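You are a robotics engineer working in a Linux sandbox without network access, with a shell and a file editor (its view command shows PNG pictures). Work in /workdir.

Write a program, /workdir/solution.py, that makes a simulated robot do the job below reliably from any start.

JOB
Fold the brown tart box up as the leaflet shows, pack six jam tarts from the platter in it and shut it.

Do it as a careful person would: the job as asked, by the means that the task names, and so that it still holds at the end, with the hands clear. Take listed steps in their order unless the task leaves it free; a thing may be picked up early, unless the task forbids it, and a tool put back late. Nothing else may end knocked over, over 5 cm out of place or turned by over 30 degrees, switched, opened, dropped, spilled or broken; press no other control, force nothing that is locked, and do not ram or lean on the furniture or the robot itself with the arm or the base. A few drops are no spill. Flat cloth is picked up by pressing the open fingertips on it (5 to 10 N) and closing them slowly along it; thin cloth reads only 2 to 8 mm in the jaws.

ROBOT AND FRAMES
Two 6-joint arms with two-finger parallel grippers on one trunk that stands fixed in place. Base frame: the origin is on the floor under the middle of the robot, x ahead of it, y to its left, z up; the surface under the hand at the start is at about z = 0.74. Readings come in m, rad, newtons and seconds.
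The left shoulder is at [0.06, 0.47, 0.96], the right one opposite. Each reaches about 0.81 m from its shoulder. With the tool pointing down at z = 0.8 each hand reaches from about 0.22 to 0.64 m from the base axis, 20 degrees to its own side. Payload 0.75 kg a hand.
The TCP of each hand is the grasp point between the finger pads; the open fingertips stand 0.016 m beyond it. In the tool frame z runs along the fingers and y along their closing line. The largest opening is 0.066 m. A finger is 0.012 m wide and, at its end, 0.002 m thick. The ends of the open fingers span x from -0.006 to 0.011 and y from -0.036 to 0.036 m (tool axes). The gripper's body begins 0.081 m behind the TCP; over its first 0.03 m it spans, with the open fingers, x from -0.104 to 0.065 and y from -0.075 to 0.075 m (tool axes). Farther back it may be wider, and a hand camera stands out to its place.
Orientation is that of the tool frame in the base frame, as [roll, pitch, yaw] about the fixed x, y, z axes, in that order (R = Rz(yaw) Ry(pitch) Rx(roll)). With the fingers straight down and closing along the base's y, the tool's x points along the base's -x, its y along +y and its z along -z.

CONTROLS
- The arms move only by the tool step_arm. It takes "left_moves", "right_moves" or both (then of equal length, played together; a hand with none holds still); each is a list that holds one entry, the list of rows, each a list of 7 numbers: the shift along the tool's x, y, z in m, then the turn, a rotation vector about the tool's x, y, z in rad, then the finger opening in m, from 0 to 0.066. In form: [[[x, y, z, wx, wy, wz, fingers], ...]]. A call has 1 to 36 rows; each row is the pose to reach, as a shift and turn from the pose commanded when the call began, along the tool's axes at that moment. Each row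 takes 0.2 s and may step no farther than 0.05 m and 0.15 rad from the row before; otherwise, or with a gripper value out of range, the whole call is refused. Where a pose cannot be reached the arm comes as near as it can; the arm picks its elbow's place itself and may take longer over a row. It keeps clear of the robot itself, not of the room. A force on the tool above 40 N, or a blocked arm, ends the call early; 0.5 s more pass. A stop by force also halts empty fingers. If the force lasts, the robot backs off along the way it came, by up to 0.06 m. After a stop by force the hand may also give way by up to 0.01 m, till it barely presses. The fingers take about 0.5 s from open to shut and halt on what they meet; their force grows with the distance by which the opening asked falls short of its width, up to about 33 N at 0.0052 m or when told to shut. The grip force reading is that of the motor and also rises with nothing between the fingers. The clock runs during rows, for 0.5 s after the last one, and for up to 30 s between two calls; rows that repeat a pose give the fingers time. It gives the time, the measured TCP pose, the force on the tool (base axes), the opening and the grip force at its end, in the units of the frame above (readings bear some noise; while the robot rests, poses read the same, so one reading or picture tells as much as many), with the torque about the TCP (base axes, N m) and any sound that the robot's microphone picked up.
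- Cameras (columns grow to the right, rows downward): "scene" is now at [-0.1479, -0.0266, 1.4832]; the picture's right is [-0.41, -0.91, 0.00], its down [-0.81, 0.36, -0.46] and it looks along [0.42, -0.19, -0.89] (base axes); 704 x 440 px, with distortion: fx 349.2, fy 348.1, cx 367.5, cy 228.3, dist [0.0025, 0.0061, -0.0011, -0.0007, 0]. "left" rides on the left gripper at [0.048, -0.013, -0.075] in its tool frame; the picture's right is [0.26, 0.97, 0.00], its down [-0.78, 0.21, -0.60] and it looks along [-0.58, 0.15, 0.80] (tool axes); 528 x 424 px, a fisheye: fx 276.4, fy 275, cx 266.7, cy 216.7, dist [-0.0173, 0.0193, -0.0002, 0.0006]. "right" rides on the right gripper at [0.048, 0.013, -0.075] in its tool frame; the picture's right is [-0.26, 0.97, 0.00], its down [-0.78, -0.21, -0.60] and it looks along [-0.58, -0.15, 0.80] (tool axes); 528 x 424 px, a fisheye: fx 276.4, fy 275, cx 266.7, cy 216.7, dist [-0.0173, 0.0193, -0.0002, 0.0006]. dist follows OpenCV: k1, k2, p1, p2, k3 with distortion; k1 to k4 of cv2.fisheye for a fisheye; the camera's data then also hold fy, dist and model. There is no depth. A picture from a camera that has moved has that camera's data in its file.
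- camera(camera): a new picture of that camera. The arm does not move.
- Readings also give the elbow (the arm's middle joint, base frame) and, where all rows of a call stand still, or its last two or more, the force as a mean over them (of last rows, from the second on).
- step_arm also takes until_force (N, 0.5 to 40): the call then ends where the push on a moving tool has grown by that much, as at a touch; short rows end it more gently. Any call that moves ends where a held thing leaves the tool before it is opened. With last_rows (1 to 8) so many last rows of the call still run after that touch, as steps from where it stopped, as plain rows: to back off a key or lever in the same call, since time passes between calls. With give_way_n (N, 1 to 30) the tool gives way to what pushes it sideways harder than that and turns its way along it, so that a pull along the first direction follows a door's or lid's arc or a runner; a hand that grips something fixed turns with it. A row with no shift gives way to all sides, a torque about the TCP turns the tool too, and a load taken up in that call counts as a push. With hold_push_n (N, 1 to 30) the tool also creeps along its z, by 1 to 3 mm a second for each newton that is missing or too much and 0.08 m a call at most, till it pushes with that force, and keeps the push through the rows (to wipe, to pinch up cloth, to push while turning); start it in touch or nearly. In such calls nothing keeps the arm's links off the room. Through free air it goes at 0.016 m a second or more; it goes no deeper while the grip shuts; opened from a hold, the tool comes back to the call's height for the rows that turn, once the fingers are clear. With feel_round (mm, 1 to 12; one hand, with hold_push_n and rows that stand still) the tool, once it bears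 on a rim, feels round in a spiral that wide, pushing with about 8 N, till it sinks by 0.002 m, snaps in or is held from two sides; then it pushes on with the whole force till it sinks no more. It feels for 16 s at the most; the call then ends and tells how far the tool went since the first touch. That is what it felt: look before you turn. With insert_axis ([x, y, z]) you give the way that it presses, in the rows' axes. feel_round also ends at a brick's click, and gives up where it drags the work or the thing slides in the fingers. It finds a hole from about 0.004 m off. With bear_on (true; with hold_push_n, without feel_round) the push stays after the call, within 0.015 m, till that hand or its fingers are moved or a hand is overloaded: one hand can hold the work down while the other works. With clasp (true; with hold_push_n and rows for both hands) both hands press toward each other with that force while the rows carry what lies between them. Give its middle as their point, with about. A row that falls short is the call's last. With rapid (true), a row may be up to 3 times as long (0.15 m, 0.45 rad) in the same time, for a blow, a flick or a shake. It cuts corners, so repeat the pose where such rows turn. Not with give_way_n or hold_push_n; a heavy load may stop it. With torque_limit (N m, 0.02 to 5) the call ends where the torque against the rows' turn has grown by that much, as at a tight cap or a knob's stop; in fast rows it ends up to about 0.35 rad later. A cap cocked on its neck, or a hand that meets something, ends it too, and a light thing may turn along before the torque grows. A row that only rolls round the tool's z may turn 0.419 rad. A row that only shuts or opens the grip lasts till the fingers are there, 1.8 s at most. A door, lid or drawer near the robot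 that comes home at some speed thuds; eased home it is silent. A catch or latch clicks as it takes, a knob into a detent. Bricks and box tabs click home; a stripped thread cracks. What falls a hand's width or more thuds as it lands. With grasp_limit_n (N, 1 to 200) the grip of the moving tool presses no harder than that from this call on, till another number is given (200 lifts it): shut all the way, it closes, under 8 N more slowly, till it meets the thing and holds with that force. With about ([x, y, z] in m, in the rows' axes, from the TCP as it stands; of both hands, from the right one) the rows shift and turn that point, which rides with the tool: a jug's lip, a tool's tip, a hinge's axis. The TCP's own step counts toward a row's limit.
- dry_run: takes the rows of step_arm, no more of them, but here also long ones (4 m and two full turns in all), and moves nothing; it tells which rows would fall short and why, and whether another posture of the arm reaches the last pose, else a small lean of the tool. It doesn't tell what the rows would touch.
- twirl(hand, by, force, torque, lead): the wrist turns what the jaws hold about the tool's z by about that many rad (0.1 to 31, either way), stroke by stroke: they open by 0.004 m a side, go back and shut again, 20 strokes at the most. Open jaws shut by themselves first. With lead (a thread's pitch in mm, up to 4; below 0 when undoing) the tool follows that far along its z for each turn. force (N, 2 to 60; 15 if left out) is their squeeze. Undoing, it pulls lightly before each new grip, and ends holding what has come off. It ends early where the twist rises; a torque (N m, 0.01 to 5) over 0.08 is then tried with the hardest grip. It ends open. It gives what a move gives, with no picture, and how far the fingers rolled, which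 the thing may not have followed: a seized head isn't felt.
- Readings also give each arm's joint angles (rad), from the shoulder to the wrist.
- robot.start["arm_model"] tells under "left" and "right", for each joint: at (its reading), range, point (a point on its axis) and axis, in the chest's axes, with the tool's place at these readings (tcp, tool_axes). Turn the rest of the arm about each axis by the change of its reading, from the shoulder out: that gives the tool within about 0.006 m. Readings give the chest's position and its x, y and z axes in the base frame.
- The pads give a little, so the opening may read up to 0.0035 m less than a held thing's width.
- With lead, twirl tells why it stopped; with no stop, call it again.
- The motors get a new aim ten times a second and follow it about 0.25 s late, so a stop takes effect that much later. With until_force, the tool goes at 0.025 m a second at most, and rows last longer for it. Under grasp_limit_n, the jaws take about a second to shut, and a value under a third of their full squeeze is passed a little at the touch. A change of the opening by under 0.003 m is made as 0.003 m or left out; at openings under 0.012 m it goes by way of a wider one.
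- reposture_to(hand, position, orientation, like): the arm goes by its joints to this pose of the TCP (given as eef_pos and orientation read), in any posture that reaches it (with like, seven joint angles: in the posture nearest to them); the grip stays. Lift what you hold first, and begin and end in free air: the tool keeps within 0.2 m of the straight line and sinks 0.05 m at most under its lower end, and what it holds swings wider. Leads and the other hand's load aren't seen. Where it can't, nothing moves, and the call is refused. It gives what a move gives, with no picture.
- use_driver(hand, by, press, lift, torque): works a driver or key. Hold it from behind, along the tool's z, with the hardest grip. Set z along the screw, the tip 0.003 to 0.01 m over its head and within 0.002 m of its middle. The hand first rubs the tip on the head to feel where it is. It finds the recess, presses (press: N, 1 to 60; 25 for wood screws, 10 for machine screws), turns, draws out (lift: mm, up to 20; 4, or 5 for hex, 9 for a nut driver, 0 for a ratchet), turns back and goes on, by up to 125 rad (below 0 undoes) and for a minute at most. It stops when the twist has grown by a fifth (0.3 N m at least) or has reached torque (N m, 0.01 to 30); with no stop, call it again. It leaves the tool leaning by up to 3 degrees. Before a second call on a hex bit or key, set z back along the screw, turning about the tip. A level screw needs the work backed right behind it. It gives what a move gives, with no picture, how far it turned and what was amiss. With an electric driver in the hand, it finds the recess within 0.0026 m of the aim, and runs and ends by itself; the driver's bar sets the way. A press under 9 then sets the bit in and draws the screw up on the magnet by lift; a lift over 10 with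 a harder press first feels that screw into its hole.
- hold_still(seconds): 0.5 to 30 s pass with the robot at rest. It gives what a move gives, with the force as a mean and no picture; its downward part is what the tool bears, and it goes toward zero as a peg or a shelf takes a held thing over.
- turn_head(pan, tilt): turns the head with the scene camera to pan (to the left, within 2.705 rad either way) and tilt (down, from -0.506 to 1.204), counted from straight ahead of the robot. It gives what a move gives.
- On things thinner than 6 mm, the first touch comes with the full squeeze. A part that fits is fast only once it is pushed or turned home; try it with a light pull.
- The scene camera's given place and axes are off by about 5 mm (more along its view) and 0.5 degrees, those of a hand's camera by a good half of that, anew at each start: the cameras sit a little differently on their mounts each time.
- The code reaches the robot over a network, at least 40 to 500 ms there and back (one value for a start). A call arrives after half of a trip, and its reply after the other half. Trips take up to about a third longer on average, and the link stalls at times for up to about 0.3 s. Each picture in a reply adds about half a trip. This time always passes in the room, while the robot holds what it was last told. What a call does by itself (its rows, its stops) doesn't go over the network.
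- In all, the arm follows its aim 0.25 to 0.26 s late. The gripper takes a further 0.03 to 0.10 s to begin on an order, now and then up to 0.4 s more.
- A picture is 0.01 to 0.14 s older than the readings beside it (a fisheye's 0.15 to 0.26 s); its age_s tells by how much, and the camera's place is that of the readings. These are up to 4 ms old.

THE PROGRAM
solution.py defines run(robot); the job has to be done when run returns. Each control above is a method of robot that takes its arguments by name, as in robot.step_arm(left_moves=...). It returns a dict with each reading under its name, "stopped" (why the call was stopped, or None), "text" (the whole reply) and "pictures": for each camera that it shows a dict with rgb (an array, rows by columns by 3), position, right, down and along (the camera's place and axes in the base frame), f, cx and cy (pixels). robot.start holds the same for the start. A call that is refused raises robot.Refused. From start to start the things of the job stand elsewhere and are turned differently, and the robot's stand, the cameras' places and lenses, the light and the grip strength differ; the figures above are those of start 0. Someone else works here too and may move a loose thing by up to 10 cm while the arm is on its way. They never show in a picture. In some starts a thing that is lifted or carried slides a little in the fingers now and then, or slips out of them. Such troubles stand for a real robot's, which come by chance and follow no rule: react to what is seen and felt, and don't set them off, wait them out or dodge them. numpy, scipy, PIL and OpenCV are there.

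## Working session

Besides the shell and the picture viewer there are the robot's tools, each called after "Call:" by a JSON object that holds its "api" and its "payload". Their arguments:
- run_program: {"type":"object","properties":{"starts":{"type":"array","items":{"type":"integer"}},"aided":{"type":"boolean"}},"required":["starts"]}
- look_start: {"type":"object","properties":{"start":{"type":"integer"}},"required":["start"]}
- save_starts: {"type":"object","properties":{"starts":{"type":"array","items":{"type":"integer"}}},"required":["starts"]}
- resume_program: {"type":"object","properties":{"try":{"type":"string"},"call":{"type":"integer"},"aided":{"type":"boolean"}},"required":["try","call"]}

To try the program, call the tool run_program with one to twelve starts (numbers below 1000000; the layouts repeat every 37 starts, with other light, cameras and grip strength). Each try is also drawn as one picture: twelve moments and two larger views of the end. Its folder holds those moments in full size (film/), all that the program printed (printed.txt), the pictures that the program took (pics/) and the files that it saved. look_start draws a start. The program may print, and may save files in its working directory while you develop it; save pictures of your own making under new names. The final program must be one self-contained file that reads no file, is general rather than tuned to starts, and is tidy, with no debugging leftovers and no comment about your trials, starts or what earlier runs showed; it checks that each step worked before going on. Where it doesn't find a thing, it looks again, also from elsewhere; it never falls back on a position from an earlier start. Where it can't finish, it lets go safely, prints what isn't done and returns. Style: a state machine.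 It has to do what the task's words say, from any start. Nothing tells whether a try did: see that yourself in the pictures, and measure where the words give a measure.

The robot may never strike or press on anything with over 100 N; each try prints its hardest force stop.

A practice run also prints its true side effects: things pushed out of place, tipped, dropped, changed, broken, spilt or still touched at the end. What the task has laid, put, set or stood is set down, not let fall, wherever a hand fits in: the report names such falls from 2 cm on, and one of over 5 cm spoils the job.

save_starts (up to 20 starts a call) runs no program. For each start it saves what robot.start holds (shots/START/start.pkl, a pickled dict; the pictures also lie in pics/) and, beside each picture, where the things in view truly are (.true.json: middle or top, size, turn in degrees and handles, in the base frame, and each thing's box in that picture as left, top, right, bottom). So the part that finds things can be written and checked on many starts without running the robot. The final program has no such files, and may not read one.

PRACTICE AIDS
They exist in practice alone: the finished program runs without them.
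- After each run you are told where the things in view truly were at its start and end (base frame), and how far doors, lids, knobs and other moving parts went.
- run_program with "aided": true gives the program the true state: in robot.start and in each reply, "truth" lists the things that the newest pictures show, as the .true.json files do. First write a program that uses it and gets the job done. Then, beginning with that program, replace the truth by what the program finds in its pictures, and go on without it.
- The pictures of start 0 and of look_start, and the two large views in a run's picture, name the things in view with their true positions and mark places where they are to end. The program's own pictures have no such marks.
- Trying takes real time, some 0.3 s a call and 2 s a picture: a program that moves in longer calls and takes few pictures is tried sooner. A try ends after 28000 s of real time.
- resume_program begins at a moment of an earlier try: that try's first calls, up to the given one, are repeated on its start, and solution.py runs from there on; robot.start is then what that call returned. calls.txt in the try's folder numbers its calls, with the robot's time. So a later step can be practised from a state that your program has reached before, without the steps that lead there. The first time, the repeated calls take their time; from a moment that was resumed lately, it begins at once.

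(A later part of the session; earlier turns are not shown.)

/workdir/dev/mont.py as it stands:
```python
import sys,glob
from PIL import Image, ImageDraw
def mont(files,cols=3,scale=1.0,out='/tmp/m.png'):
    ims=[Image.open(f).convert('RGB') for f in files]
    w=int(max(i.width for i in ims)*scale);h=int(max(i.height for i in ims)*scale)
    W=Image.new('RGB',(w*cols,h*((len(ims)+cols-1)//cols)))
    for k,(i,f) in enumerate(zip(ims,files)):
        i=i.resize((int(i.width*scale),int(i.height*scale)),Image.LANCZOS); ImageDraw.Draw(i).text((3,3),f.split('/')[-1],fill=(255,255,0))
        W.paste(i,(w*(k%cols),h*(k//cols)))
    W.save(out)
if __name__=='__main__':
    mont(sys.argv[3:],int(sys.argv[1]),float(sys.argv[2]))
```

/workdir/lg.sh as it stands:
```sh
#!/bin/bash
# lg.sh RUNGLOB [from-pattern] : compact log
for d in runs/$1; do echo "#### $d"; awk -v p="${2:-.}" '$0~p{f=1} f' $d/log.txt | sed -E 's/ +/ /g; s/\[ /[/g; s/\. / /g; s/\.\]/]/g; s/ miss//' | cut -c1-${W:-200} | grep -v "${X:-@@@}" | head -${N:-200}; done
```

```bash
cd /workdir; cat src/n_*.py src/o_*.py; cat dev/har.py
```

```text
# ---------------------------------------------------------------- the tarts
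# Spots are where a tart's foot stands, in the base frame.

BOX_SPOTS = [(x, y) for y in (-64, -7, 54) for x in (37, -37)]
BOX_FLOOR = np.array(list(itertools.product(range(-46, 47, 3), range(-66, 55, 3))))
GENTLE = 3          # the squeeze for a tart
CARRY_HEIGHT = 54


def box_spot(scene, x, y):
    origin, axes = scene.frame
    return origin + axes @ (x, y, 3) * MM


def packed(scene, spot):
    """Whether a tart stands in the box, clear of where the wings and the flap come down."""
    x, y, _ = scene.in_box_frame(spot)
    return abs(x) < 60 and -73 < y < 63


def free_spots(scene):
    """The places in the box that are still to be filled, shifted away from tarts that stand a little off theirs."""
    spots = np.array([box_spot(scene, x, y) for x, y in BOX_FLOOR])
    room = np.min([np.linalg.norm((spots - tart)[:, :2], axis=1) for tart in scene.tarts], axis=0) / MM
    free = []
    for place in BOX_SPOTS:
        shift = np.linalg.norm(BOX_FLOOR - place, axis=1)
        score = np.where((shift < 16) & (room > 47), np.minimum(room, 56) - 0.3 * shift, 0)
        free += [spots[score.argmax()]] * int(score.max() > 0)
    return free or [spots[room.argmax()]] * int(room.max() > 47)


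def find_all_tarts(scene):
    """With the hands out of the way, looks for tarts on the platter, in the box and on the bench."""
    scene.park(*HANDS)
    scene.look()
    found = []
    for gaze in GAZES:
        if gaze is not GAZES[0]:
            scene.rig.turn_head(gaze)
        picture = scene.rig.picture("scene")
        scene.see_things(picture)
        for spot in find_tarts(picture, (0.15, -0.7), (0.8, 0.6), TABLE_Z + PLATTER_HEIGHT):
            height = 3 * MM if scene.holds(spot) else PLATTER_HEIGHT * (scene.platter.distance(spot) < 0.002)
            spot = picture.eye + (spot + TART_HEIGHT * EZ - picture.eye) * (
                (TABLE_Z + height + TART_HEIGHT - picture.eye[2]) / (spot[2] + TART_HEIGHT - picture.eye[2]))
            if scene.leaflet is None or scene.leaflet.distance(spot) > 0.01:
                if all(np.linalg.norm((spot - other)[:2]) > 0.035 for other in found):
                    found.append(spot - TART_HEIGHT * EZ)
        if len(found) >= 6:
            break
    if gaze is not GAZES[0]:
        scene.rig.turn_head(GAZES[0])
    scene.tarts = found[:6]


def tart_hold(spot, bearing, lean, width, grip=None, lift=0):
    """The fingers about a tart, leaning toward a bearing."""
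    out = rot_z(bearing) @ EX
    along = -(cosd(lean) * EZ + sind(lean) * out)
    return Hold((spot - BASE[0]) / MM + (12.5 + lift) * EZ + 7.5 * along, along, cross(EZ, out), width, grip=grip)


class Move:
    """How one hand carries a tart from one spot to another."""

    def __init__(self, hand, start, end, bearings, lean):
        self.hand, self.start, self.end, self.bearings, self.lean = hand, start, end, bearings, lean

    def at_start(self, width, grip=None, lift=0):
        return tart_hold(self.start, self.bearings[0], self.lean, width, grip, lift)

    def at_end(self, width, grip=None, lift=0):
        return tart_hold(self.end, self.bearings[1], self.lean, width, grip, lift)

    def aloft(self):
        return [at(50, 0, CARRY_HEIGHT - (spot[2] - TABLE_Z) / MM)
                for at, spot in ((self.at_start, self.start), (self.at_end, self.end))]

    def reach(self):
        return Reach(self.hand, [self.at_start(66, lift=70), self.at_start(66), *self.aloft(), self.at_end(58, lift=1),
                                 self.at_end(58, lift=70)])

    def blocks(self, scene):
        others = [Tart(spot) for spot in scene.tarts if np.linalg.norm(spot - self.start) > 0.03]
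        return [SHOULDER_PLATE] + [scene.leaflet] * bool(scene.leaflet) + box_blocks(scene.estimate.poses())[1:] + others


def plan_move(scene, hand, start, end, steepest):
    """The most upright way for a hand to carry a tart between two spots; None if there is none."""
    square = scene.estimate.place[2] + SIDE[hand] * np.pi / 2
    toward = [np.arctan2(*(shoulder(hand) - spot)[1::-1]) for spot in (start, end)]
    for lean in [lean for lean in (0, 10, 17, 24, 31, 37) if lean <= steepest]:
        options = []
        for bearings in itertools.product(*((square, (square + way) / 2, way) for way in toward)):
            move = Move(hand, start, end, bearings, lean)
            best = move.reach().posture(BASE, move.blocks(scene), spare=0.003, gap=0.001)
            options += [(best[0], move)] if best else []
        if options:
            return max(options, key=lambda option: option[0])[1]
    return None


def next_move(scene):
    """Fills the spots that the left hand can't reach first, handing tarts on by way of spots that both reach."""
    def vacant(spot):
        return all(np.linalg.norm((spot - tart)[:2]) > 0.07 for tart in scene.tarts)

    def from_left(spot):
        return np.linalg.norm(spot - shoulder("left"))

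    free = sorted(free_spots(scene), key=from_left, reverse=True)
    if not free:
        raise Trouble("there is no room for another tart in the box")
    loose = sorted((spot for spot in scene.tarts if not packed(scene, spot)), key=from_left, reverse=True)
    waiting = [spot for spot in scene.tarts if packed(scene, spot) and from_left(spot) < from_left(free[0]) - 0.02]
    on_platter = [scene.platter.centre + scene.platter.axes @ (x, y, PLATTER_HEIGHT)
                  for x in (-0.05, 0, 0.05) for y in np.linspace(-0.1, 0.1, 5)]
    relays = free[:0:-1][:2] + sorted(filter(vacant, on_platter),
                                      key=lambda spot: np.linalg.norm(spot - shoulder("right")))[:2]
    for steepest in (24, 31, 37):
        for hand, starts in (("left", loose), ("right", loose + waiting)):
            for start in starts:
                move = plan_move(scene, hand, start, free[0], steepest)
                if move:
                    return move
        for relay in relays:
            if plan_move(scene, "right", relay, free[0], steepest):
                for start in loose:
                    move = plan_move(scene, "left", start, relay, steepest)
                    if move:
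                        return move
    raise Trouble("no hand can bring a tart to its place")


def spot_tart(scene, hand, spot):
    """Where the hand's camera shows the tart that should stand at a spot."""
    found = find_tarts(scene.rig.picture(hand), spot[:2] - 0.07, spot[:2] + 0.07, spot[2])
    found = [tart for tart in found if np.linalg.norm(tart - spot) < 0.028]
    if not found:
        raise Trouble("a tart isn't where it should be")
    return found[0]


def move_tart(scene, move):
    hand, other = move.hand, scene.rig.arms[OTHER[move.hand]]
    if not move.reach().posture(BASE, [SHOULDER_PLATE], scene.other_arm(hand), gap=0.04):
        scene.park(other.hand)
    work = Work(scene, move.reach(), BASE, move.blocks(scene))
    work.approach(move.at_start(66, lift=70), look=False)
    scene.tarts = [spot for spot in scene.tarts if spot is not move.start]
    move.start = spot_tart(scene, hand, move.start)
    work.arrive(move.at_start(66, lift=28))
    move.start = spot_tart(scene, hand, move.start)
    work.do([move.at_start(66, lift=28), move.at_start(66)])
    work.do([move.at_start(50, 0)] * 6, GENTLE)
    if not 36 < work.width < 52:
        raise Trouble("a tart slipped from the fingers")
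    work.carry(move.aloft() + [move.at_end(50, 0, 25)], GENTLE, step=0.03)
    miss = (work.fingertip() - work.last.middle) * (1, 1, 0)
    work.carry([move.at_end(50, 0, lift).moved(-miss) for lift in (20, 8, 0.5)], GENTLE)
    if work.width < 30:
        raise Trouble("a tart slipped from the fingers")
    work.do([move.at_end(58, lift=0.5).moved(-miss)] * 3 + [move.at_end(58, lift=70)], rest=2)
    scene.tarts.append(spot_tart(scene, hand, move.end))


def pack_reaches():
    corner = Hold((-37, 53, 8), (0, -sind(24), -cosd(24)), EX, 58)
    return [Reach("left", [corner.moved(70 * EZ), corner]), brace_reach(CLEAR_OF_FLAP)] + shut_reaches()


def lid_stands_open(scene):
    """Whether the scene camera sees tarts in the box."""
    middle = scene.frame[0][:2]
    spots = find_tarts(scene.rig.picture("scene"), middle - 0.12, middle + 0.12, TABLE_Z + 3 * MM)
    return sum(map(scene.holds, spots)) > 1
# ---------------------------------------------------------------- the job, as a state machine
# Each state looks at how far the job has got, does one piece of work and names the state that comes next.

CORNERS = ((-1, -1), (1, -1), (-1, 1), (1, 1))          # a side wall, and the end from which it is raised
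ONE_SIDE = {corner: Stage(side_reaches(*corner)) for corner in CORNERS}
OTHER_SIDE = {corner: Stage(side_reaches(*corner) + EAR_REACHES, (0.425, -0.21, -6), 0.06) for corner in CORNERS}
EARS = Stage(EAR_REACHES, (0.425, -0.21, -6), 0.08)
CREASES = Stage([FRONT_CREASE, curl_reach()], (0.425, -0.275, -3), 0.025)
FRONT = Stage(front_reaches() + [back_crease_reach()], (0.41, -0.19, -10), 0.012)
LID = Stage(LID_REACHES, (0.405, -0.155, 0), 0.025)
PACK = Stage(pack_reaches(), (0.385, -0.14, -3), 0.035)


def survey(scene):
    """Finds the flat blank, the platter and the leaflet."""
    for hand in HANDS:
        scene.rig.reposture(hand, PARK[hand])
    blank = (0, None, None)
    for gaze in GAZES:
        scene.rig.turn_head(gaze)
        picture = scene.rig.picture("scene")
        scene.see_things(picture)
        blank = max(blank, find_blank(picture), key=lambda found: found[0])
        if blank[0] > 0.55 and scene.platter:
            scene.rig.turn_head(GAZES[0])
            scene.estimate.put_box((*blank[1], blank[2]), 12 * MM)
            scene.look()
            scene.bench_from = np.minimum(scene.bench_from, box_points(scene.estimate.poses()).min(0)[:2] - 0.035)
            return learn_right_arm
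    raise Trouble("the blank or the platter can't be found")


def next_corner(scene):
    """The corner at which work on a side wall has been begun, or else the one that is best to reach; its stage."""
    def way(corner):
        place = stages[corner].choose(scene, ONE_SIDE[corner].reaches)
        return 1.0 if place is None else apart(place, scene.estimate.place) + 0.2 * (corner[1] > 0)

    low = [s for s in SIDES if scene.angles[SIDES[s] + " side"] < 66]
    stages = {corner: (OTHER_SIDE if len(low) == 1 else ONE_SIDE)[corner] for corner in CORNERS if corner[0] in low}
    corner = next((corner for corner in stages if stages[corner] is scene.stage), None) or min(stages, key=way)
    return corner, stages[corner]


def learn_right_arm(scene):
    """Looks at the blank with the right hand's camera: from wherever it reaches, then from close by."""
    way = scene.in_box_frame(shoulder("right")) * (1, 1, 0)
    views = [((0, -60, 0) + unit(way) * max(np.linalg.norm(way) - 440, back) + height * EZ, (0, -60, 0), turn)
             for back, height, turn in ((20, 290, 0), (90, 220, 40), (130, 250, -30))]
    used = calibrate(scene, "right", views)
    if used:
        scene.park("right")
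        scene.see_things(scene.rig.picture("scene"))
        next_corner(scene)[1].make_room(scene)
    if used + calibrate(scene, "right", VIEWS["right"]) < 4:
        raise Trouble("the right hand's camera doesn't show the blank")
    return raise_sides


def raise_sides(scene):
    if all(scene.angles[SIDES[s] + " side"] >= 66 for s in SIDES):
        return fold_ears
    (s, end), stage = next_corner(scene)
    side, ear = scene.angles[SIDES[s] + " side"], scene.angles[ear_name(s, end)]
    if side < 29:
        kind = "wall" if side >= 9 else "lever" if ear >= 11 else "ear"
        stage.make_room(scene, pinch_reach(s, end, kind))
        pinch_up(scene, s, end, kind)
    else:
        stage.make_room(scene, crease_reach(s, end))
        crease_side(scene, s, end)
    return raise_sides


def fold_ears(scene):
    for s, end in ((-1, -1), (-1, 1), (1, 1), (1, -1)):
        if scene.angles[ear_name(s, end)] < 54:
            EARS.make_room(scene, sweep_reach(s, end))
            sweep_ear(scene, s, end)
            return fold_ears
    return learn_left_arm


def learn_left_arm(scene):
    scene.park("right")
    scene.see_things(scene.rig.picture("scene"))
    EARS.make_room(scene, PIN_FRONT)
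    scene.park("right")
    if calibrate(scene, "left", VIEWS["left"]) < 2:
        raise Trouble("the left hand's camera doesn't show the box")
    return square_back_ears


def square_back_ears(scene):
    for s in SIDES:
        ear = scene.angles[ear_name(s, -1)]
        if ear < 84:
            EARS.make_room(scene, squeeze_reach(s), PIN_FRONT)
            hold_box_down(scene, PIN_FRONT.pick(scene)[1])
            squeeze_ear(scene, s, 165 if ear < 76 else 170)
            return square_back_ears
    scene.park("left")
    return break_creases


def break_creases(scene):
    angles = scene.angles
    if angles["inner"] < 40 and angles["front"] < 13:
        CREASES.make_room(scene, FRONT_CREASE)
        break_front_crease(scene)
    elif angles["inner"] < 40:
        CREASES.make_room(scene, curl_reach())
        curl_inner_wall(scene)
    elif angles["back"] < 15:
        FRONT.make_room(scene, back_crease_reach())
        break_back_crease(scene)
    else:
        return close_front
    return break_creases


def close_front(scene):
    FRONT.make_room(scene, *front_reaches())
    scene.clamp = roll_front_wall(scene)
    return latch_front


def latch_front(scene):
    if not latch_front_wall(scene, scene.clamp):
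        raise Trouble("the front wall's tabs didn't click home")
    for fold, angle, spread in (("front", 89, 12), ("top", 85, 2), ("inner", 94, 2), ("far side", 89, 5),
                                ("near side", 89, 5)):
        scene.estimate.expect(fold, angle, spread)
    scene.look("right", 4 * MM)
    if scene.angles["front"] < 80:
        raise Trouble("the front wall sprang open again")
    for fold in ("front", "far side", "near side", "far front ear", "near front ear"):
        scene.estimate.expect(fold, 89.2, 0.5)
    return fold_lid


def fold_lid(scene):
    angles = scene.angles
    raised = angles["back"] + angles["lid"] > 12
    flat = [s for s in SIDES if angles[SIDES[s] + " wing"] < 42]
    slanted = [s for s in SIDES if angles[SIDES[s] + " wing"] < 86]
    if not slanted and angles["flap"] > 40 and raised:
        return pack_tarts
    loose_flap = {"flap": (-12, 8)} if angles["flap"] < 20 else {}
    if flat and raised:
        holds, results = wing_twist(flat[0]), {SIDES[flat[0]] + " wing": (56, 12), "back": (angles["back"], 4),
                                               "lid": (-3, 3), **loose_flap}
    elif angles["flap"] <= 40 and raised:
        holds, results = flap_fold, {"flap": (51, 10), "back": (16, 6), "lid": (-2, 3)}
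    elif slanted and not flat and angles["flap"] > 40:
        s = slanted[0]
        LID.make_room(scene, brace_reach(), hem_reach(s))
        hold_box_down(scene, brace_reach())
        hem_wing(scene, s, (171 if s > 0 else 175) + 4 * (angles[SIDES[s] + " wing"] > 75))
        return fold_lid
    else:
        holds, results = lid_lift, {"back": (21, 7), "lid": (-2, 3), "far wing": (angles["far wing"], 3)}
    reach = held_reach(holds(angles))
    LID.make_room(scene, brace_reach(), reach)
    hold_box_down(scene, brace_reach())
    fold_by_grip(scene, holds, results)
    return fold_lid


def count_tarts(scene):
    find_all_tarts(scene)
    if len(scene.tarts) < 6:
        raise Trouble("not all six tarts can be found")
    return shut_lid if all(packed(scene, spot) for spot in scene.tarts) else place_tart


def pack_tarts(scene):
    scene.let_box_go()
    PACK.make_room(scene, *shut_reaches())
    return count_tarts


def place_tart(scene):
    if all(packed(scene, spot) for spot in scene.tarts):
        return count_tarts
    move_tart(scene, next_move(scene))
    return place_tart


def shut_lid(scene):
    PACK.make_room(scene, *shut_reaches(), brace_reach(CLEAR_OF_FLAP))
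    hold_box_down(scene, brace_reach(CLEAR_OF_FLAP))
    left, right = swing_lid_over(scene)
    if not tuck_flap(left):
        raise Trouble("the flap doesn't go in")
    press_lid_home(left)
    right.do([backstop(15), backstop(15).drawn_back(100)], rest=2)
    return check_lid


def check_lid(scene):
    """With the hands clear, sees whether the lid stays shut; if not, which step has to be done again."""
    scene.park(*HANDS)
    if lid_stands_open(scene):
        if scene.angles["lid"] > 10:
            for fold, angle, spread in (("back", 49, 8), ("lid", 49, 8), ("flap", 40, 18)):
                scene.estimate.expect(fold, angle, spread)
        scene.look(spread=10 * MM)
        square = all(scene.angles[SIDES[s] + " wing"] > 86 for s in SIDES)
        return count_tarts if square and scene.angles["flap"] > 35 else fold_lid
    for fold, angle, spread in (("back", 88, 2), ("lid", 87, 6), ("flap", 90, 3)):
        scene.estimate.expect(fold, angle, spread)
    scene.look(spread=8 * MM)
    work = Work(scene, lid_press_reach())
    work.approach(work.last)
    if scene.angles["back"] + scene.angles["lid"] > 174:
        scene.park("left")
        return None
    press_lid_again(work)
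    return check_lid


# For each state: what isn't done if it fails, how often it may run, and the state to go on with after trouble.
STATES_OF_JOB = {
    survey: ("the things are not found", 2, survey),
    learn_right_arm: ("the box is not folded", 3, learn_right_arm),
    raise_sides: ("the side walls are not up", 26, raise_sides),
    fold_ears: ("the ears are not folded in", 14, fold_ears),
    learn_left_arm: ("the box is only partly folded", 3, learn_left_arm),
    square_back_ears: ("the back ears are not square", 10, square_back_ears),
    break_creases: ("the front wall is not up", 14, break_creases),
    close_front: ("the front wall is not latched", 3, close_front),
    latch_front: ("the front wall is not latched", 3, close_front),
    fold_lid: ("the lid's wings and flap are not folded", 18, fold_lid),
    pack_tarts: ("the tarts are not packed", 3, pack_tarts),
    count_tarts: ("the tarts are not all packed", 12, count_tarts),
    place_tart: ("the tarts are not all packed", 34, count_tarts),
    shut_lid: ("the lid is not shut", 4, check_lid),
    check_lid: ("the lid may not be quite shut", 7, check_lid),
}


class Job:
    def __init__(self, robot):
        self.scene, self.state = Scene(robot), survey
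        self.runs = dict.fromkeys(STATES_OF_JOB, 0)

    def step(self):
        """Runs the present state; after trouble the hands let go and the box is looked at afresh."""
        undone, most, fallback = STATES_OF_JOB[self.state]
        self.runs[self.state] += 1
        if self.runs[self.state] > most:
            print(f"Giving up: {undone}, and nothing after that is done.")
            self.state = None
            return self.attempt(self.scene.withdraw, lambda: self.scene.park(*HANDS))
        try:
            self.state = self.state(self.scene)
        except (Trouble, self.scene.rig.robot.Refused) as trouble:
            print(f"Trying again, as {trouble}.")
            self.state = fallback
            self.attempt(self.scene.withdraw)
            if fallback is not survey:
                self.scene.estimate.doubt_folds()
                self.attempt(lambda: self.scene.look(spread=10 * MM))

    def attempt(self, *actions):
        for action in actions:
            try:
                action()
            except (Trouble, self.scene.rig.robot.Refused) as trouble:
                print(f"Going on, though {trouble}.")


def run(robot):
    job = Job(robot)
    while job.state:
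        job.step()
"""Practice harness: logs, records pictures, saves and restores checkpoints."""
import os,sys,pickle,glob,time,traceback,zlib
import sol
from sol import *
np.set_printoptions(precision=1,suppress=True,linewidth=220)
TN={'left side':'far side','right side':'near side','left front ear':'far front ear','right front ear':'near front ear','left back ear':'far back ear','right back ear':'near back ear','front wall':'front','wall top':'top','inner wall':'inner','back wall':'back','lid':'lid','lid flap':'flap','left lid wing':'far wing','right lid wing':'near wing'}
def short(f): return ''.join(w[0] for w in f.split()) if ' ' in f else f[:3]
LOG=None
def log(*a):
    print('%4d %6.1f'%(SPY.n,SPY.clock),*a,file=LOG,flush=True)
class Spy:
    def __init__(s,robot,n=0):
        s._r=robot;s.n=n;s.start=robot.start;s.Refused=robot.Refused;s.truth={};s.fresh={};s.tarts=[];s.datas={};s.note(robot.start)
    def note(s,r):
        s.last=r;s.clock=r.get('clock',getattr(s,'clock',0))
        if r.get('pictures') and r.get('truth'):
            for t in r['truth']:
                k=t['name'].replace('brown tart box ','');s.truth[k]=t;s.fresh[k]=t
            s.tarts=[t['centre'] for t in r['truth'] if t['name']=='jam tart']
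    def __getattr__(s,k):
        f=getattr(s._r,k)
        def g(**a):
            try: r=f(**a)
            except s.Refused as e: s.n+=1;log('   REFUSED',k,e);raise
            s.n+=1;s.note(r)
            if k=='camera': s.datas[a['camera']]=r['pictures'][a['camera']]
            ex=[l[:160] for l in r['text'].split('\n') if any(w in l for w in('sound','click','thud','stopped','reach','heard'))]
            if ex: log('   !',k,ex)
            return r
        return g
def truth_now():
    T={TN[k]:t['now'] for k,t in SPY.fresh.items() if k in TN};b=SPY.fresh.get('brown tart box')
    return T,None if b is None else np.array([*b['centre'][:2],wrap(b['yaw']-180,360)*DEG,b['tilt']])
def T(tag='',cams=('scene','right','left'),need=('top','inner','front')):
    SPY.fresh={}
    for c in cams:
        SPY.camera(camera=c);A,b=truth_now()
        if all(k in A for k in need): break
    log('  TRUE',tag,' '.join(short(f)+'%.0f'%v for f,v in A.items()),'' if b is None else b/[MM,MM,DEG,1]);return A
def patch():
    opic=Rig.picture
    def picture(self,camera):
        p=opic(self,camera);d=dict(SPY.datas[camera]);d.pop('rgb')
        p.rec=dict(camera=camera,data=d,n=SPY.n,joints=p.joints,tool=None if camera=='scene' else self.arms[camera].tool_reading,palette=self.palettes[camera],width=None if camera=='scene' else self.arms[camera].width,tarts=SPY.tarts)
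        pickle.dump(p.rec,open('rec/p%04d.pkl'%SPY.n,'wb'));return p
    Rig.picture=picture
    ofit=Fit.__init__
    def fit(self,e,pictures):
        before=e.angles;p0=e.place;ofit(self,e,pictures);T,b=truth_now();A=e.angles
        pickle.dump(dict(prior=self.prior,x=e.x,cov=e.cov,pics=[p.rec['n'] for p in pictures],T=T,box=b),open('rec/f%04d_%d.pkl'%(SPY.n,len(glob.glob('rec/f%04d*'%SPY.n))),'wb'))
        s=' '.join(short(f)+'%.0f'%A[f]+('/%.0f'%T[f] if f in T else '')+('*' if f in T and abs(T[f]-A[f])>5 else '') for f in FOLDS if abs(A[f])>2.5 or abs(T.get(f,0))>2.5)
        log('  fit',''.join(p.camera[0] for p in pictures),(self.agreement()*100).round(),'at',e.place/[MM,MM,DEG],'err',None if b is None else (e.place-b[:3])/[MM,MM,DEG],'TILT %.0f'%b[3] if b is not None and b[3] else '',s)
    Fit.__init__=fit
    olook=Scene.look
    def look(self,*a,**k): SPY.fresh={};return olook(self,*a,**k)
    Scene.look=look
    odo=Work.do
    def do(self,holds,*a,**k):
        try: return odo(self,holds,*a,**k)
        finally:
            f=[f for f in traceback.extract_stack()[:-1] if f.name not in('do','carry','arrive')][-1]
            log('    do',self.hand[0],f.name,f.lineno,'miss',self.fingertip()-self.last.middle,'w %.1f/%.0f'%(self.width,self.last.grip),'sq %.0f'%self.arm.squeeze,'F',(self.frame[1].T@self.arm.force).round())
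    Work.do=do
    def logged(name):
        f=getattr(sol,name)
        def g(*a,**k):
            log(' >',name,*[x for x in a if isinstance(x,(int,float,str))],*[x*1000 for x in a if isinstance(x,np.ndarray)]);r=f(*a,**k)
            if isinstance(r,(bool,int,np.ndarray)): log(' <',name,r*1000 if isinstance(r,np.ndarray) else r,*([np.array(min(SPY.tarts,key=lambda t:np.linalg.norm(t-r)))*1000] if name=='spot_tart' and SPY.tarts else []))
            return r
        setattr(sol,name,g)
    for name in 'push_aside move_box calibrate pinch_up crease_side sweep_ear hold_box_down squeeze_ear break_front_crease curl_inner_wall break_back_crease roll_front_wall latch_front_wall fold_by_grip hem_wing swing_lid_over tuck_flap press_lid_home move_tart spot_tart'.split():
        if hasattr(sol,name): logged(name)
    sol.print=lambda *a:(log('PRINT',*a),print(*a))
def key(r): return '%.1f_%08x'%(r['clock'],zlib.crc32(repr([list(r[h+'_joint angles']) for h in HANDS]).encode()))
def stages():
    S={k:v for k,v in vars(sol).items() if isinstance(v,Stage)}
    for k,d in vars(sol).items():
        if isinstance(d,dict) and k!='__builtins__': S.update({'%s%s'%(k,j):v for j,v in d.items() if isinstance(v,Stage)})
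    return S
def save(job):
    sc=job.scene;stage=sc.stage;sc.stage=next((k for k,v in stages().items() if v is stage),None);sc.rig.robot=None
    try: pickle.dump((SPY.n,job),open('ck/%04d_%.1f_%s.pkl'%(SPY.n,SPY.clock,job.state.__name__),'wb'))
    finally: sc.stage=stage;sc.rig.robot=SPY
def rebuild(d,now):
    n=max(int(l.split()[0]) for l in open(d+'/log.txt') if l.split()[2:3]==['=='] and float(l.split()[1])<now+0.2)
    _,job=pickle.load(open(sorted(glob.glob(d+'/ck/*.pkl'))[0],'rb'));sc=job.scene;sc.rig.robot=SPY;SPY.n=n
    f=pickle.load(open([f for f in sorted(glob.glob(d+'/rec/f*.pkl')) if int(os.path.basename(f)[1:5])<=n][-1],'rb'))
    e=sc.estimate;e.x,e.cov=f['x'],f['cov'];e.last_seen=e.angles;sc.rig.take(SPY.start)
    for h in HANDS: sc.rig.arms[h].restart();sc.rig.arms[h].grip=sc.rig.arms[h].width
    for h in HANDS: sc.rig.reposture(h,PARK[h])
    sc.see_things(sc.rig.picture('scene'));sc.look();job.state=close_front;log('rebuilt',d,n);return job
def main(robot,until=None,hook=None,source='*'):
    global SPY,LOG
    os.makedirs('ck',exist_ok=True);os.makedirs('rec',exist_ok=True);LOG=open('log.txt','w');SPY=Spy(robot);patch()
    if robot.start['clock']>0:
        start=os.getcwd().split('_start')[-1]
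        now=robot.start['clock'];files=[f for f in sorted(glob.glob('/workdir/runs/%s_start%s/ck/*.pkl'%(source,start))) if -0.2<now-float(os.path.basename(f).split('_')[1])<4]
        if files:
            files.sort(key=lambda f:(f.split('/')[3],float(os.path.basename(f).split('_')[1]),os.path.getmtime(f)))
            SPY.n,job=pickle.load(open(files[-1],'rb'));sc=job.scene;sc.rig.robot=SPY;sc.stage=stages().get(sc.stage);log('resumed',files[-1],now)
        else: job=rebuild('/workdir/runs/136_start'+start,now)
        job.runs={s:0 for s in STATES_OF_JOB}
    else: job=Job(SPY)
    if hook: hook(job)
    while job.state:
        save(job);log('==',job.state.__name__)
        if until and until(job): log('stopped by harness');return
        try: job.step()
        except Exception: log(traceback.format_exc());raise
    log('END')
```

```bash
cd /workdir; X="do [lr] \(arrive\|let_go\)" N=90 W=260 ./lg.sh "145_start33" "== close_front"; ls runs/145_start33/pics | sed -n 1,400p | awk -F_ '$1>440 && $1<530' | grep png | tr '\n' ' '
```

```text
#### runs/145_start33
 446 867.7 == close_front
 446 867.7 > move_box [380 -190 -354.5]
 449 873.5 fit sr [96 96] at [384.2 -193.1 -16.5] err [-5.8 -2.1 -0.5] fro16/12 top1/3 inn59/54 bac26/25 fs71 ffe61/60 fbe89 ns68/68 nfe66/65 nbe94/93
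 450 876.8 do r move_box 1613 [0.9 0.3 0 ] w 35.8/36 sq 0 F [1 1 1]
 455 883.7 do r take_card 1347 [1.7 0 0.3] w 1.8/0 sq 33 F [-0 -2 2]
 456 885.3 do r move_box 1616 [2.9 -3.3 0.1] w 1.8/0 sq 33 F [1 -5 4]
 459 888.0 fit sr [99 95] at [383.2 -192.2 -19.1] err [-5.8 -1.2 -1.1] fro15/12 top1/3 inn59/54* bac26/25 fs71 ffe61/60 fbe89 ns68/68 nfe66/65 nbe94/93
 459 888.0 > roll_front_wall
 463 897.6 fit sr [99 87] at [384.3 -192.6 -18.8] err [-4.7 -1.6 -0.8] fro15 inn59 bac26/25 fs71/72 ffe61/60 fbe89/89 ns68 nfe66 nbe94/93
 464 900.7 do r roll_front_wall 2092 [-0.5 -0.4 0.8] w 26.0/26 sq 0 F [-3 -2 3]
 466 904.0 do r take_card 1347 [0.6 0.7 0.5] w 2.2/0 sq 33 F [-3 -2 4]
 467 905.6 do r roll_front_wall 2094 [1.2 0.5 -0.2] w 2.2/0 sq 33 F [-2 1 23]
 470 911.7 fit sl [70 20] at [387.4 -194.9 -20 ] err [-3.6 -3.9 -2 ] TILT 4 fro15/12 top1/3 inn59/54* bac26/18* fs71/73 ffe61 fbe89/42* ns68 nfe66/65 nbe94
 470 911.7 fit s [74] at [388.7 -193.2 -19.6] err [-2.3 -2.2 -1.6] TILT 4 fro15/12 top1/3 inn59/54* bac26/18* fs71/73 ffe61 fbe89/42* ns68 nfe66/65 nbe94
 470 911.7 fit sl [79 11] at [390 -192.4 -22 ] err [-1 -1.4 -4 ] TILT 4 fro15/12 top1/3 inn59/54* bac26/18* fs71/73 ffe61 fbe89/42* ns68 nfe66/65 nbe94
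 471 916.0 do l roll_front_wall 2099 [0.5 0.8 -0.6] w 66.0/66 sq 0 F [-3 1 2]
 476 925.6 do l roll_front_wall 2102 [-2.5 4.2 -7.9] w 66.0/66 sq 0 F [-5 8 2]
 477 927.5 do r roll_front_wall 2104 [-1.7 -0.1 -3.5] w 2.0/0 sq 33 F [1 -1 16]
 478 932.3 do l roll_front_wall 2105 [3.5 9.1 2.6] w 42.4/41 sq 0 F [-17 17 16]
 480 941.8 do l roll_front_wall 2106 [12.5 7.1 10.3] w 33.8/34 sq 0 F [-3 7 11]
 481 947.6 do l roll_front_wall 2107 [13.3 -7.2 32.2] w 9.0/10 sq 0 F [-3 4 21]
 482 950.2 do l roll_front_wall 2109 [12.8 -1.5 27.7] w 0.0/0 sq 26 F [-6 8 22]
 482 950.2 PRINT Trying again, as the inner wall didn't fold down against the front wall.
 487 958.3 fit s [40] at [394.1 -200.4 -17.2] err [4.1 33.6 -1.2] fro33/51* top8/3 inn67/54* bac26/3* fs71/71 ffe61 fbe89/55* ns68 nfe66/70 nbe94
 487 958.3 fit s [60] at [382 -239.4 -18.8] err [-8 -5.4 -2.8] fro47/51 top8/3 inn64/54* bac26/3* fs71/71 ffe61 fbe89/55* ns68 nfe66/70 nbe94
 495 979.7 fit s [60] at [382.9 -236.6 -17.4] err [-7.1 -2.6 -1.4] fro49/51 top1/3 inn62/54* bac25/3* fs71/71 ffe61 fbe89/55* ns68 nfe66/70 nbe93/93
 495 979.7 fit s [61] at [382.3 -239.6 -18.6] err [-7.7 -5.6 -2.6] fro43/51* top7/3 inn64/54* bac25/3* fs71/71 ffe62 fbe89/55* ns68 nfe66/70 nbe94/93
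 496 983.0 == close_front
 496 983.0 > move_box [380 -190 -354.5]
 499 987.2 fit sr [52 81] at [383.1 -237.2 -17 ] err [-6.9 -3.2 -1 ] fro53/51 top-2/3* inn57/54 bac25/3* fs70/71 ffe61/73* fbe88 ns69/68 nfe67/70 nbe94/93
 499 987.2 fit sr [38 22] at [484.5 -278.3 -53.5] err [94.5 -44.3 -37.5] fro47/51 top2/3 inn65/54* bac25/3* fs71/71 ffe61/73* fbe89 ns68/68 nfe66/70 nbe93/93
 500 992.4 do r move_box 1613 [0.1 0.4 -0.2] w 36.0/36 sq 0 F [-1 1 1]
 501 994.4 do r take_card 1347 [1.6 -0.6 -0.3] w 1.8/0 sq 33 F [0 2 4]
 502 996.4 do r move_box 1616 [-0.7 1.4 0.1] w 1.8/0 sq 33 F [-0 -4 1]
 505 999.1 fit sr [44 85] at [380.3 -187.5 -20.7] err [-5.7 -1.5 -0.7] fro53/48 top-3/3* inn57/54 bac25/3* fs70/71 ffe61 fbe88 ns68/68 nfe68/69 nbe93/93
 505 999.1 fit sr [53 25] at [395.6 -177.6 -30.8] err [9.6 8.4 -10.8] fro52/48 top-3/3* inn58/54 bac25/3* fs70/71 ffe61 fbe88 ns69/68 nfe67/69 nbe94/93
 511 1012.9 fit s [55] at [378.2 -188.4 -22.4] err [-7.8 -2.4 -2.4] fro52/48 top-1/3 inn56/54 bac24/3* lid-2/-3 fs70/71 ffe62 fbe88/55* ns69/68 nfe67/69 nbe94/93
 511 1012.9 fit s [55] at [378.3 -189.3 -22.6] err [-7.7 -3.3 -2.6] fro52/48 top-1/3 inn56/54 bac24/3* lid-2/-3 fs70/71 ffe62 fbe88/55* ns69/68 nfe67/69 nbe94/93
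 512 1016.0 PRINT Trying again, as the box was out of sight.
 515 1018.0 fit s [60] at [378.2 -188 -22.4] err [-7.8 -2 -2.4] fro51 top-4 inn57 bac24/3* lid-2/-3 fs70 ffe63 fbe88/55* ns69 nfe67 nbe94/93
 515 1018.0 fit s [60] at [377.8 -188.4 -22.1] err [-8.2 -2.4 -2.1] fro51 top-4 inn57 bac24/3* lid-2/-3 fs70 ffe63 fbe88/55* ns69 nfe67 nbe94/93
 515 1018.0 == close_front
 515 1018.0 > roll_front_wall
 518 1023.9 fit sr [59 74] at [377.7 -188.3 -21.7] err [-8.3 -2.3 -1.7] fro51/48 top-3 inn58 bac23/3* fs69/71 ffe64/71* fbe88/55* ns70 nfe68 nbe94/93
 518 1023.9 fit sr [57 100] at [379.8 -188.2 -20.4] err [-6.2 -2.2 -0.4] fro51/48 top-5 inn57 bac24/3* fs69/71 ffe64/71* fbe88/55* ns70 nfe68 nbe94/93
 519 1029.3 do r roll_front_wall 2092 [0.3 0.7 2 ] w 25.8/26 sq 0 F [-2 -1 2]
 524 1036.2 do r take_card 1347 [1 -1.7 -0.2] w 1.8/0 sq 34 F [2 2 -0]
 525 1037.8 do r roll_front_wall 2094 [0.5 -2.6 -1.8] w 1.8/0 sq 33 F [1 0 16]
 528 1042.9 fit sl [56 53] at [379 -184.6 -22.2] err [-6 -0.6 -1.2] fro50/48 top-6/3* inn59/54* bac23/4* fs69/74* ffe64/74* fbe88/55* ns69/67 nfe68/68 nbe93
 528 1042.9 fit sl [55 54] at [379.1 -182.3 -22.3] err [-5.9 1.7 -1.3] fro51/48 top-6/3* inn59/54* bac23/4* fs69/74* ffe64/74* fbe88/55* ns70/67 nfe68/68 nbe93
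 529 1048.2 do l roll_front_wall 2099 [1 0.2 -1.8] w 65.8/66 sq 0 F [-3 0 1]
 533 1056.5 do l roll_front_wall 2102 [0.6 -3 2.7] w 66.0/66 sq 1 F [-2 4 5]
 534 1058.3 do r roll_front_wall 2104 [2 -5.5 -1.8] w 1.8/0 sq 33 F [-1 -4 22]
 535 1063.0 do l roll_front_wall 2105 [0.6 -1.7 1 ] w 40.2/41 sq 1 F [-5 3 7]
 537 1072.5 do l roll_front_wall 2106 [-1.5 -2.8 0.8] w 33.8/34 sq 1 F [-2 2 5]
 538 1077.7 do l roll_front_wall 2107 [-0.3 -5.2 6.1] w 21.6/10 sq 10 F [-4 3 9]
 539 1080.4 do l roll_front_wall 2109 [-0.1 -0.6 0.9] w 10.8/0 sq 21 F [-2 2 8]
 540 1082.5 do l roll_front_wall 2112 [-0.3 0.3 0.2] w 8.6/0 sq 33 F [-3 3 7]
 541 1083.5 do r roll_front_wall 2115 [1.9 -4.8 -2 ] w 1.8/0 sq 33 F [1 -1 18]
 542 1086.5 == latch_front
 542 1086.5 > latch_front_wall
 545 1089.0 fit sr [56 95] at [381.2 -184.6 -22.5] err [-5.8 -2.6 -0.5] TILT 2 fro90/91 top54/59* inn122/121 bac23 fs88/90 ffe90/90 fbe88 ns87/88 nfe90/90 nbe93/93
 545 1089.0 fit sr [54 95] at [381.3 -184.2 -22.7] err [-5.7 -2.2 -0.7] TILT 2 fro90/91 top54/59* inn121/121 bac23 fs88/90 ffe90/90 fbe88 ns87/88 nfe90/90 nbe93/93
 546 1093.1 do r land 2132 [1.4 -0.5 1.4] w 11.8/12 sq 0 F [1 1 0]
 549 1097.1 do r press 2139 [0.8 0.1 2.9] w 11.6/12 sq 0 F [-0 -2 5]
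 550 1098.5 do r press 2139 [1.6 0.8 2.6] w 11.4/12 sq 0 F [2 2 14]
 551 1099.9 do r press 2139 [2.3 1.3 2.5] w 11.6/12 sq 0 F [1 1 18]
 552 1102.1 do l latch_front_wall 2163 [-1.7 -1.4 0.1] w 14.4/14 sq 2 F [-7 6 3]
 553 1104.1 ! step_arm ['stopped in row 4 (left hand): the held thing left the tool; the commanded pose is now the measured one']
 553 1104.1 do l latch_front_wall 2164 [-1.6 -3.2 -0.1] w 14.0/14 sq 2 F [-5 4 5]
 554 1106.3 do l latch_front_wall 2167 [-1 -1.9 0.1] w 8.4/0 sq 33 F [5 -6 -0]
 555 1107.7 do r press 2139 [3.8 0.1 0.5] w 11.8/12 sq 0 F [1 -1 20]
 556 1109.1 do r press 2139 [5.1 -0.6 0.3] w 11.6/12 sq 0 F [0 -0 26]
 557 1111.0 do l latch_front_wall 2169 [-1.5 -1.2 0.2] w 10.4/12 sq 3 F [-5 4 1]
 558 1113.2 do l latch_front_wall 2167 [-1.5 -2 0.2] w 8.4/0 sq 32 F [2 -4 -1]
 559 1114.7 do r press 2139 [6.6 -0.9 0.1] w 11.4/12 sq 0 F [2 1 28]
 560 1116.5 do l latch_front_wall 2169 [0.3 -1.5 1.3] w 12.4/12 sq 0 F [-4 4 1]
 561 1118.7 do l latch_front_wall 2167 [0.1 -2.2 1.2] w 8.4/0 sq 33 F [5 -6 0]
 562 1120.1 do r press 2139 [6.6 -0.5 0.1] w 11.6/12 sq 0 F [1 1 29]
 563 1121.9 do l latch_front_wall 2169 [0.5 -1 2 ] w 12.2/12 sq 0 F [-2 2 1]
 564 1124.2 do l latch_front_wall 2167 [0.3 -1.6 1.8] w 8.4/0 sq 33 F [6 -7 -1]
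 565 1125.6 ! step_arm ['heard: click, click']
 565 1125.6 do r press 2139 [6.1 -0.2 -0.6] w 11.6/12 sq 0 F [-0 -2 29]
 566 1127.4 do l latch_front_wall 2169 [-0.5 -0.5 1.7] w 12.4/12 sq 0 F [-3 3 1]
 567 1129.0 do l latch_front_wall 2171 [0.2 1.5 -2.6] w 30.4/30 sq 0 F [4 -4 -2]
 568 1130.5 do r press 2139 [6.1 -1.3 -0.4] w 11.6/12 sq 0 F [-1 -4 27]
 569 1131.9 do r press 2139 [6.4 -1.8 -0.6] w 11.2/12 sq 0 F [1 0 34]
 570 1134.0 do r lift 2147 [2.1 -1.8 -2 ] w 11.8/12 sq 0 F [-0 -0 -2]
 571 1135.8 do l latch_front_wall 2174 [-1.6 0.1 -2.2] w 30.4/30 sq 0 F [4 -3 -1]
 571 1135.8 < latch_front_wall True
448_scene.png 449_right.png 451_scene.png 452_right.png 458_scene.png 459_right.png 461_scene.png 462_right.png 468_scene.png 469_right.png 471_scene.png 472_right.png 481_scene.png 482_right.png 485_scene.png 486_right.png 492_scene.png 493_left.png 510_scene.png 518_scene.png 521_scene.png 522_right.png 527_scene.png 528_right.png 
```

```bash
cd /workdir; P=runs/145_start33/pics; python dev/mont.py 2 1.3 $P/485_scene.png $P/486_right.png $P/492_scene.png $P/493_left.png; sed -n 484,496p runs/145_start33/calls.txt | cut -c1-250
```

```text
484 956.3 s step_arm
485 957.3 s reposture_to
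486 958.3 s reposture_to
487 958.6 s camera
488 963.4 s step_arm
489 964.4 s reposture_to
490 965.4 s reposture_to
491 970.5 s step_arm
492 973.3 s step_arm
493 978.4 s step_arm
494 979.7 s turn_head
495 980.0 s camera
496 983.0 s turn_head
```

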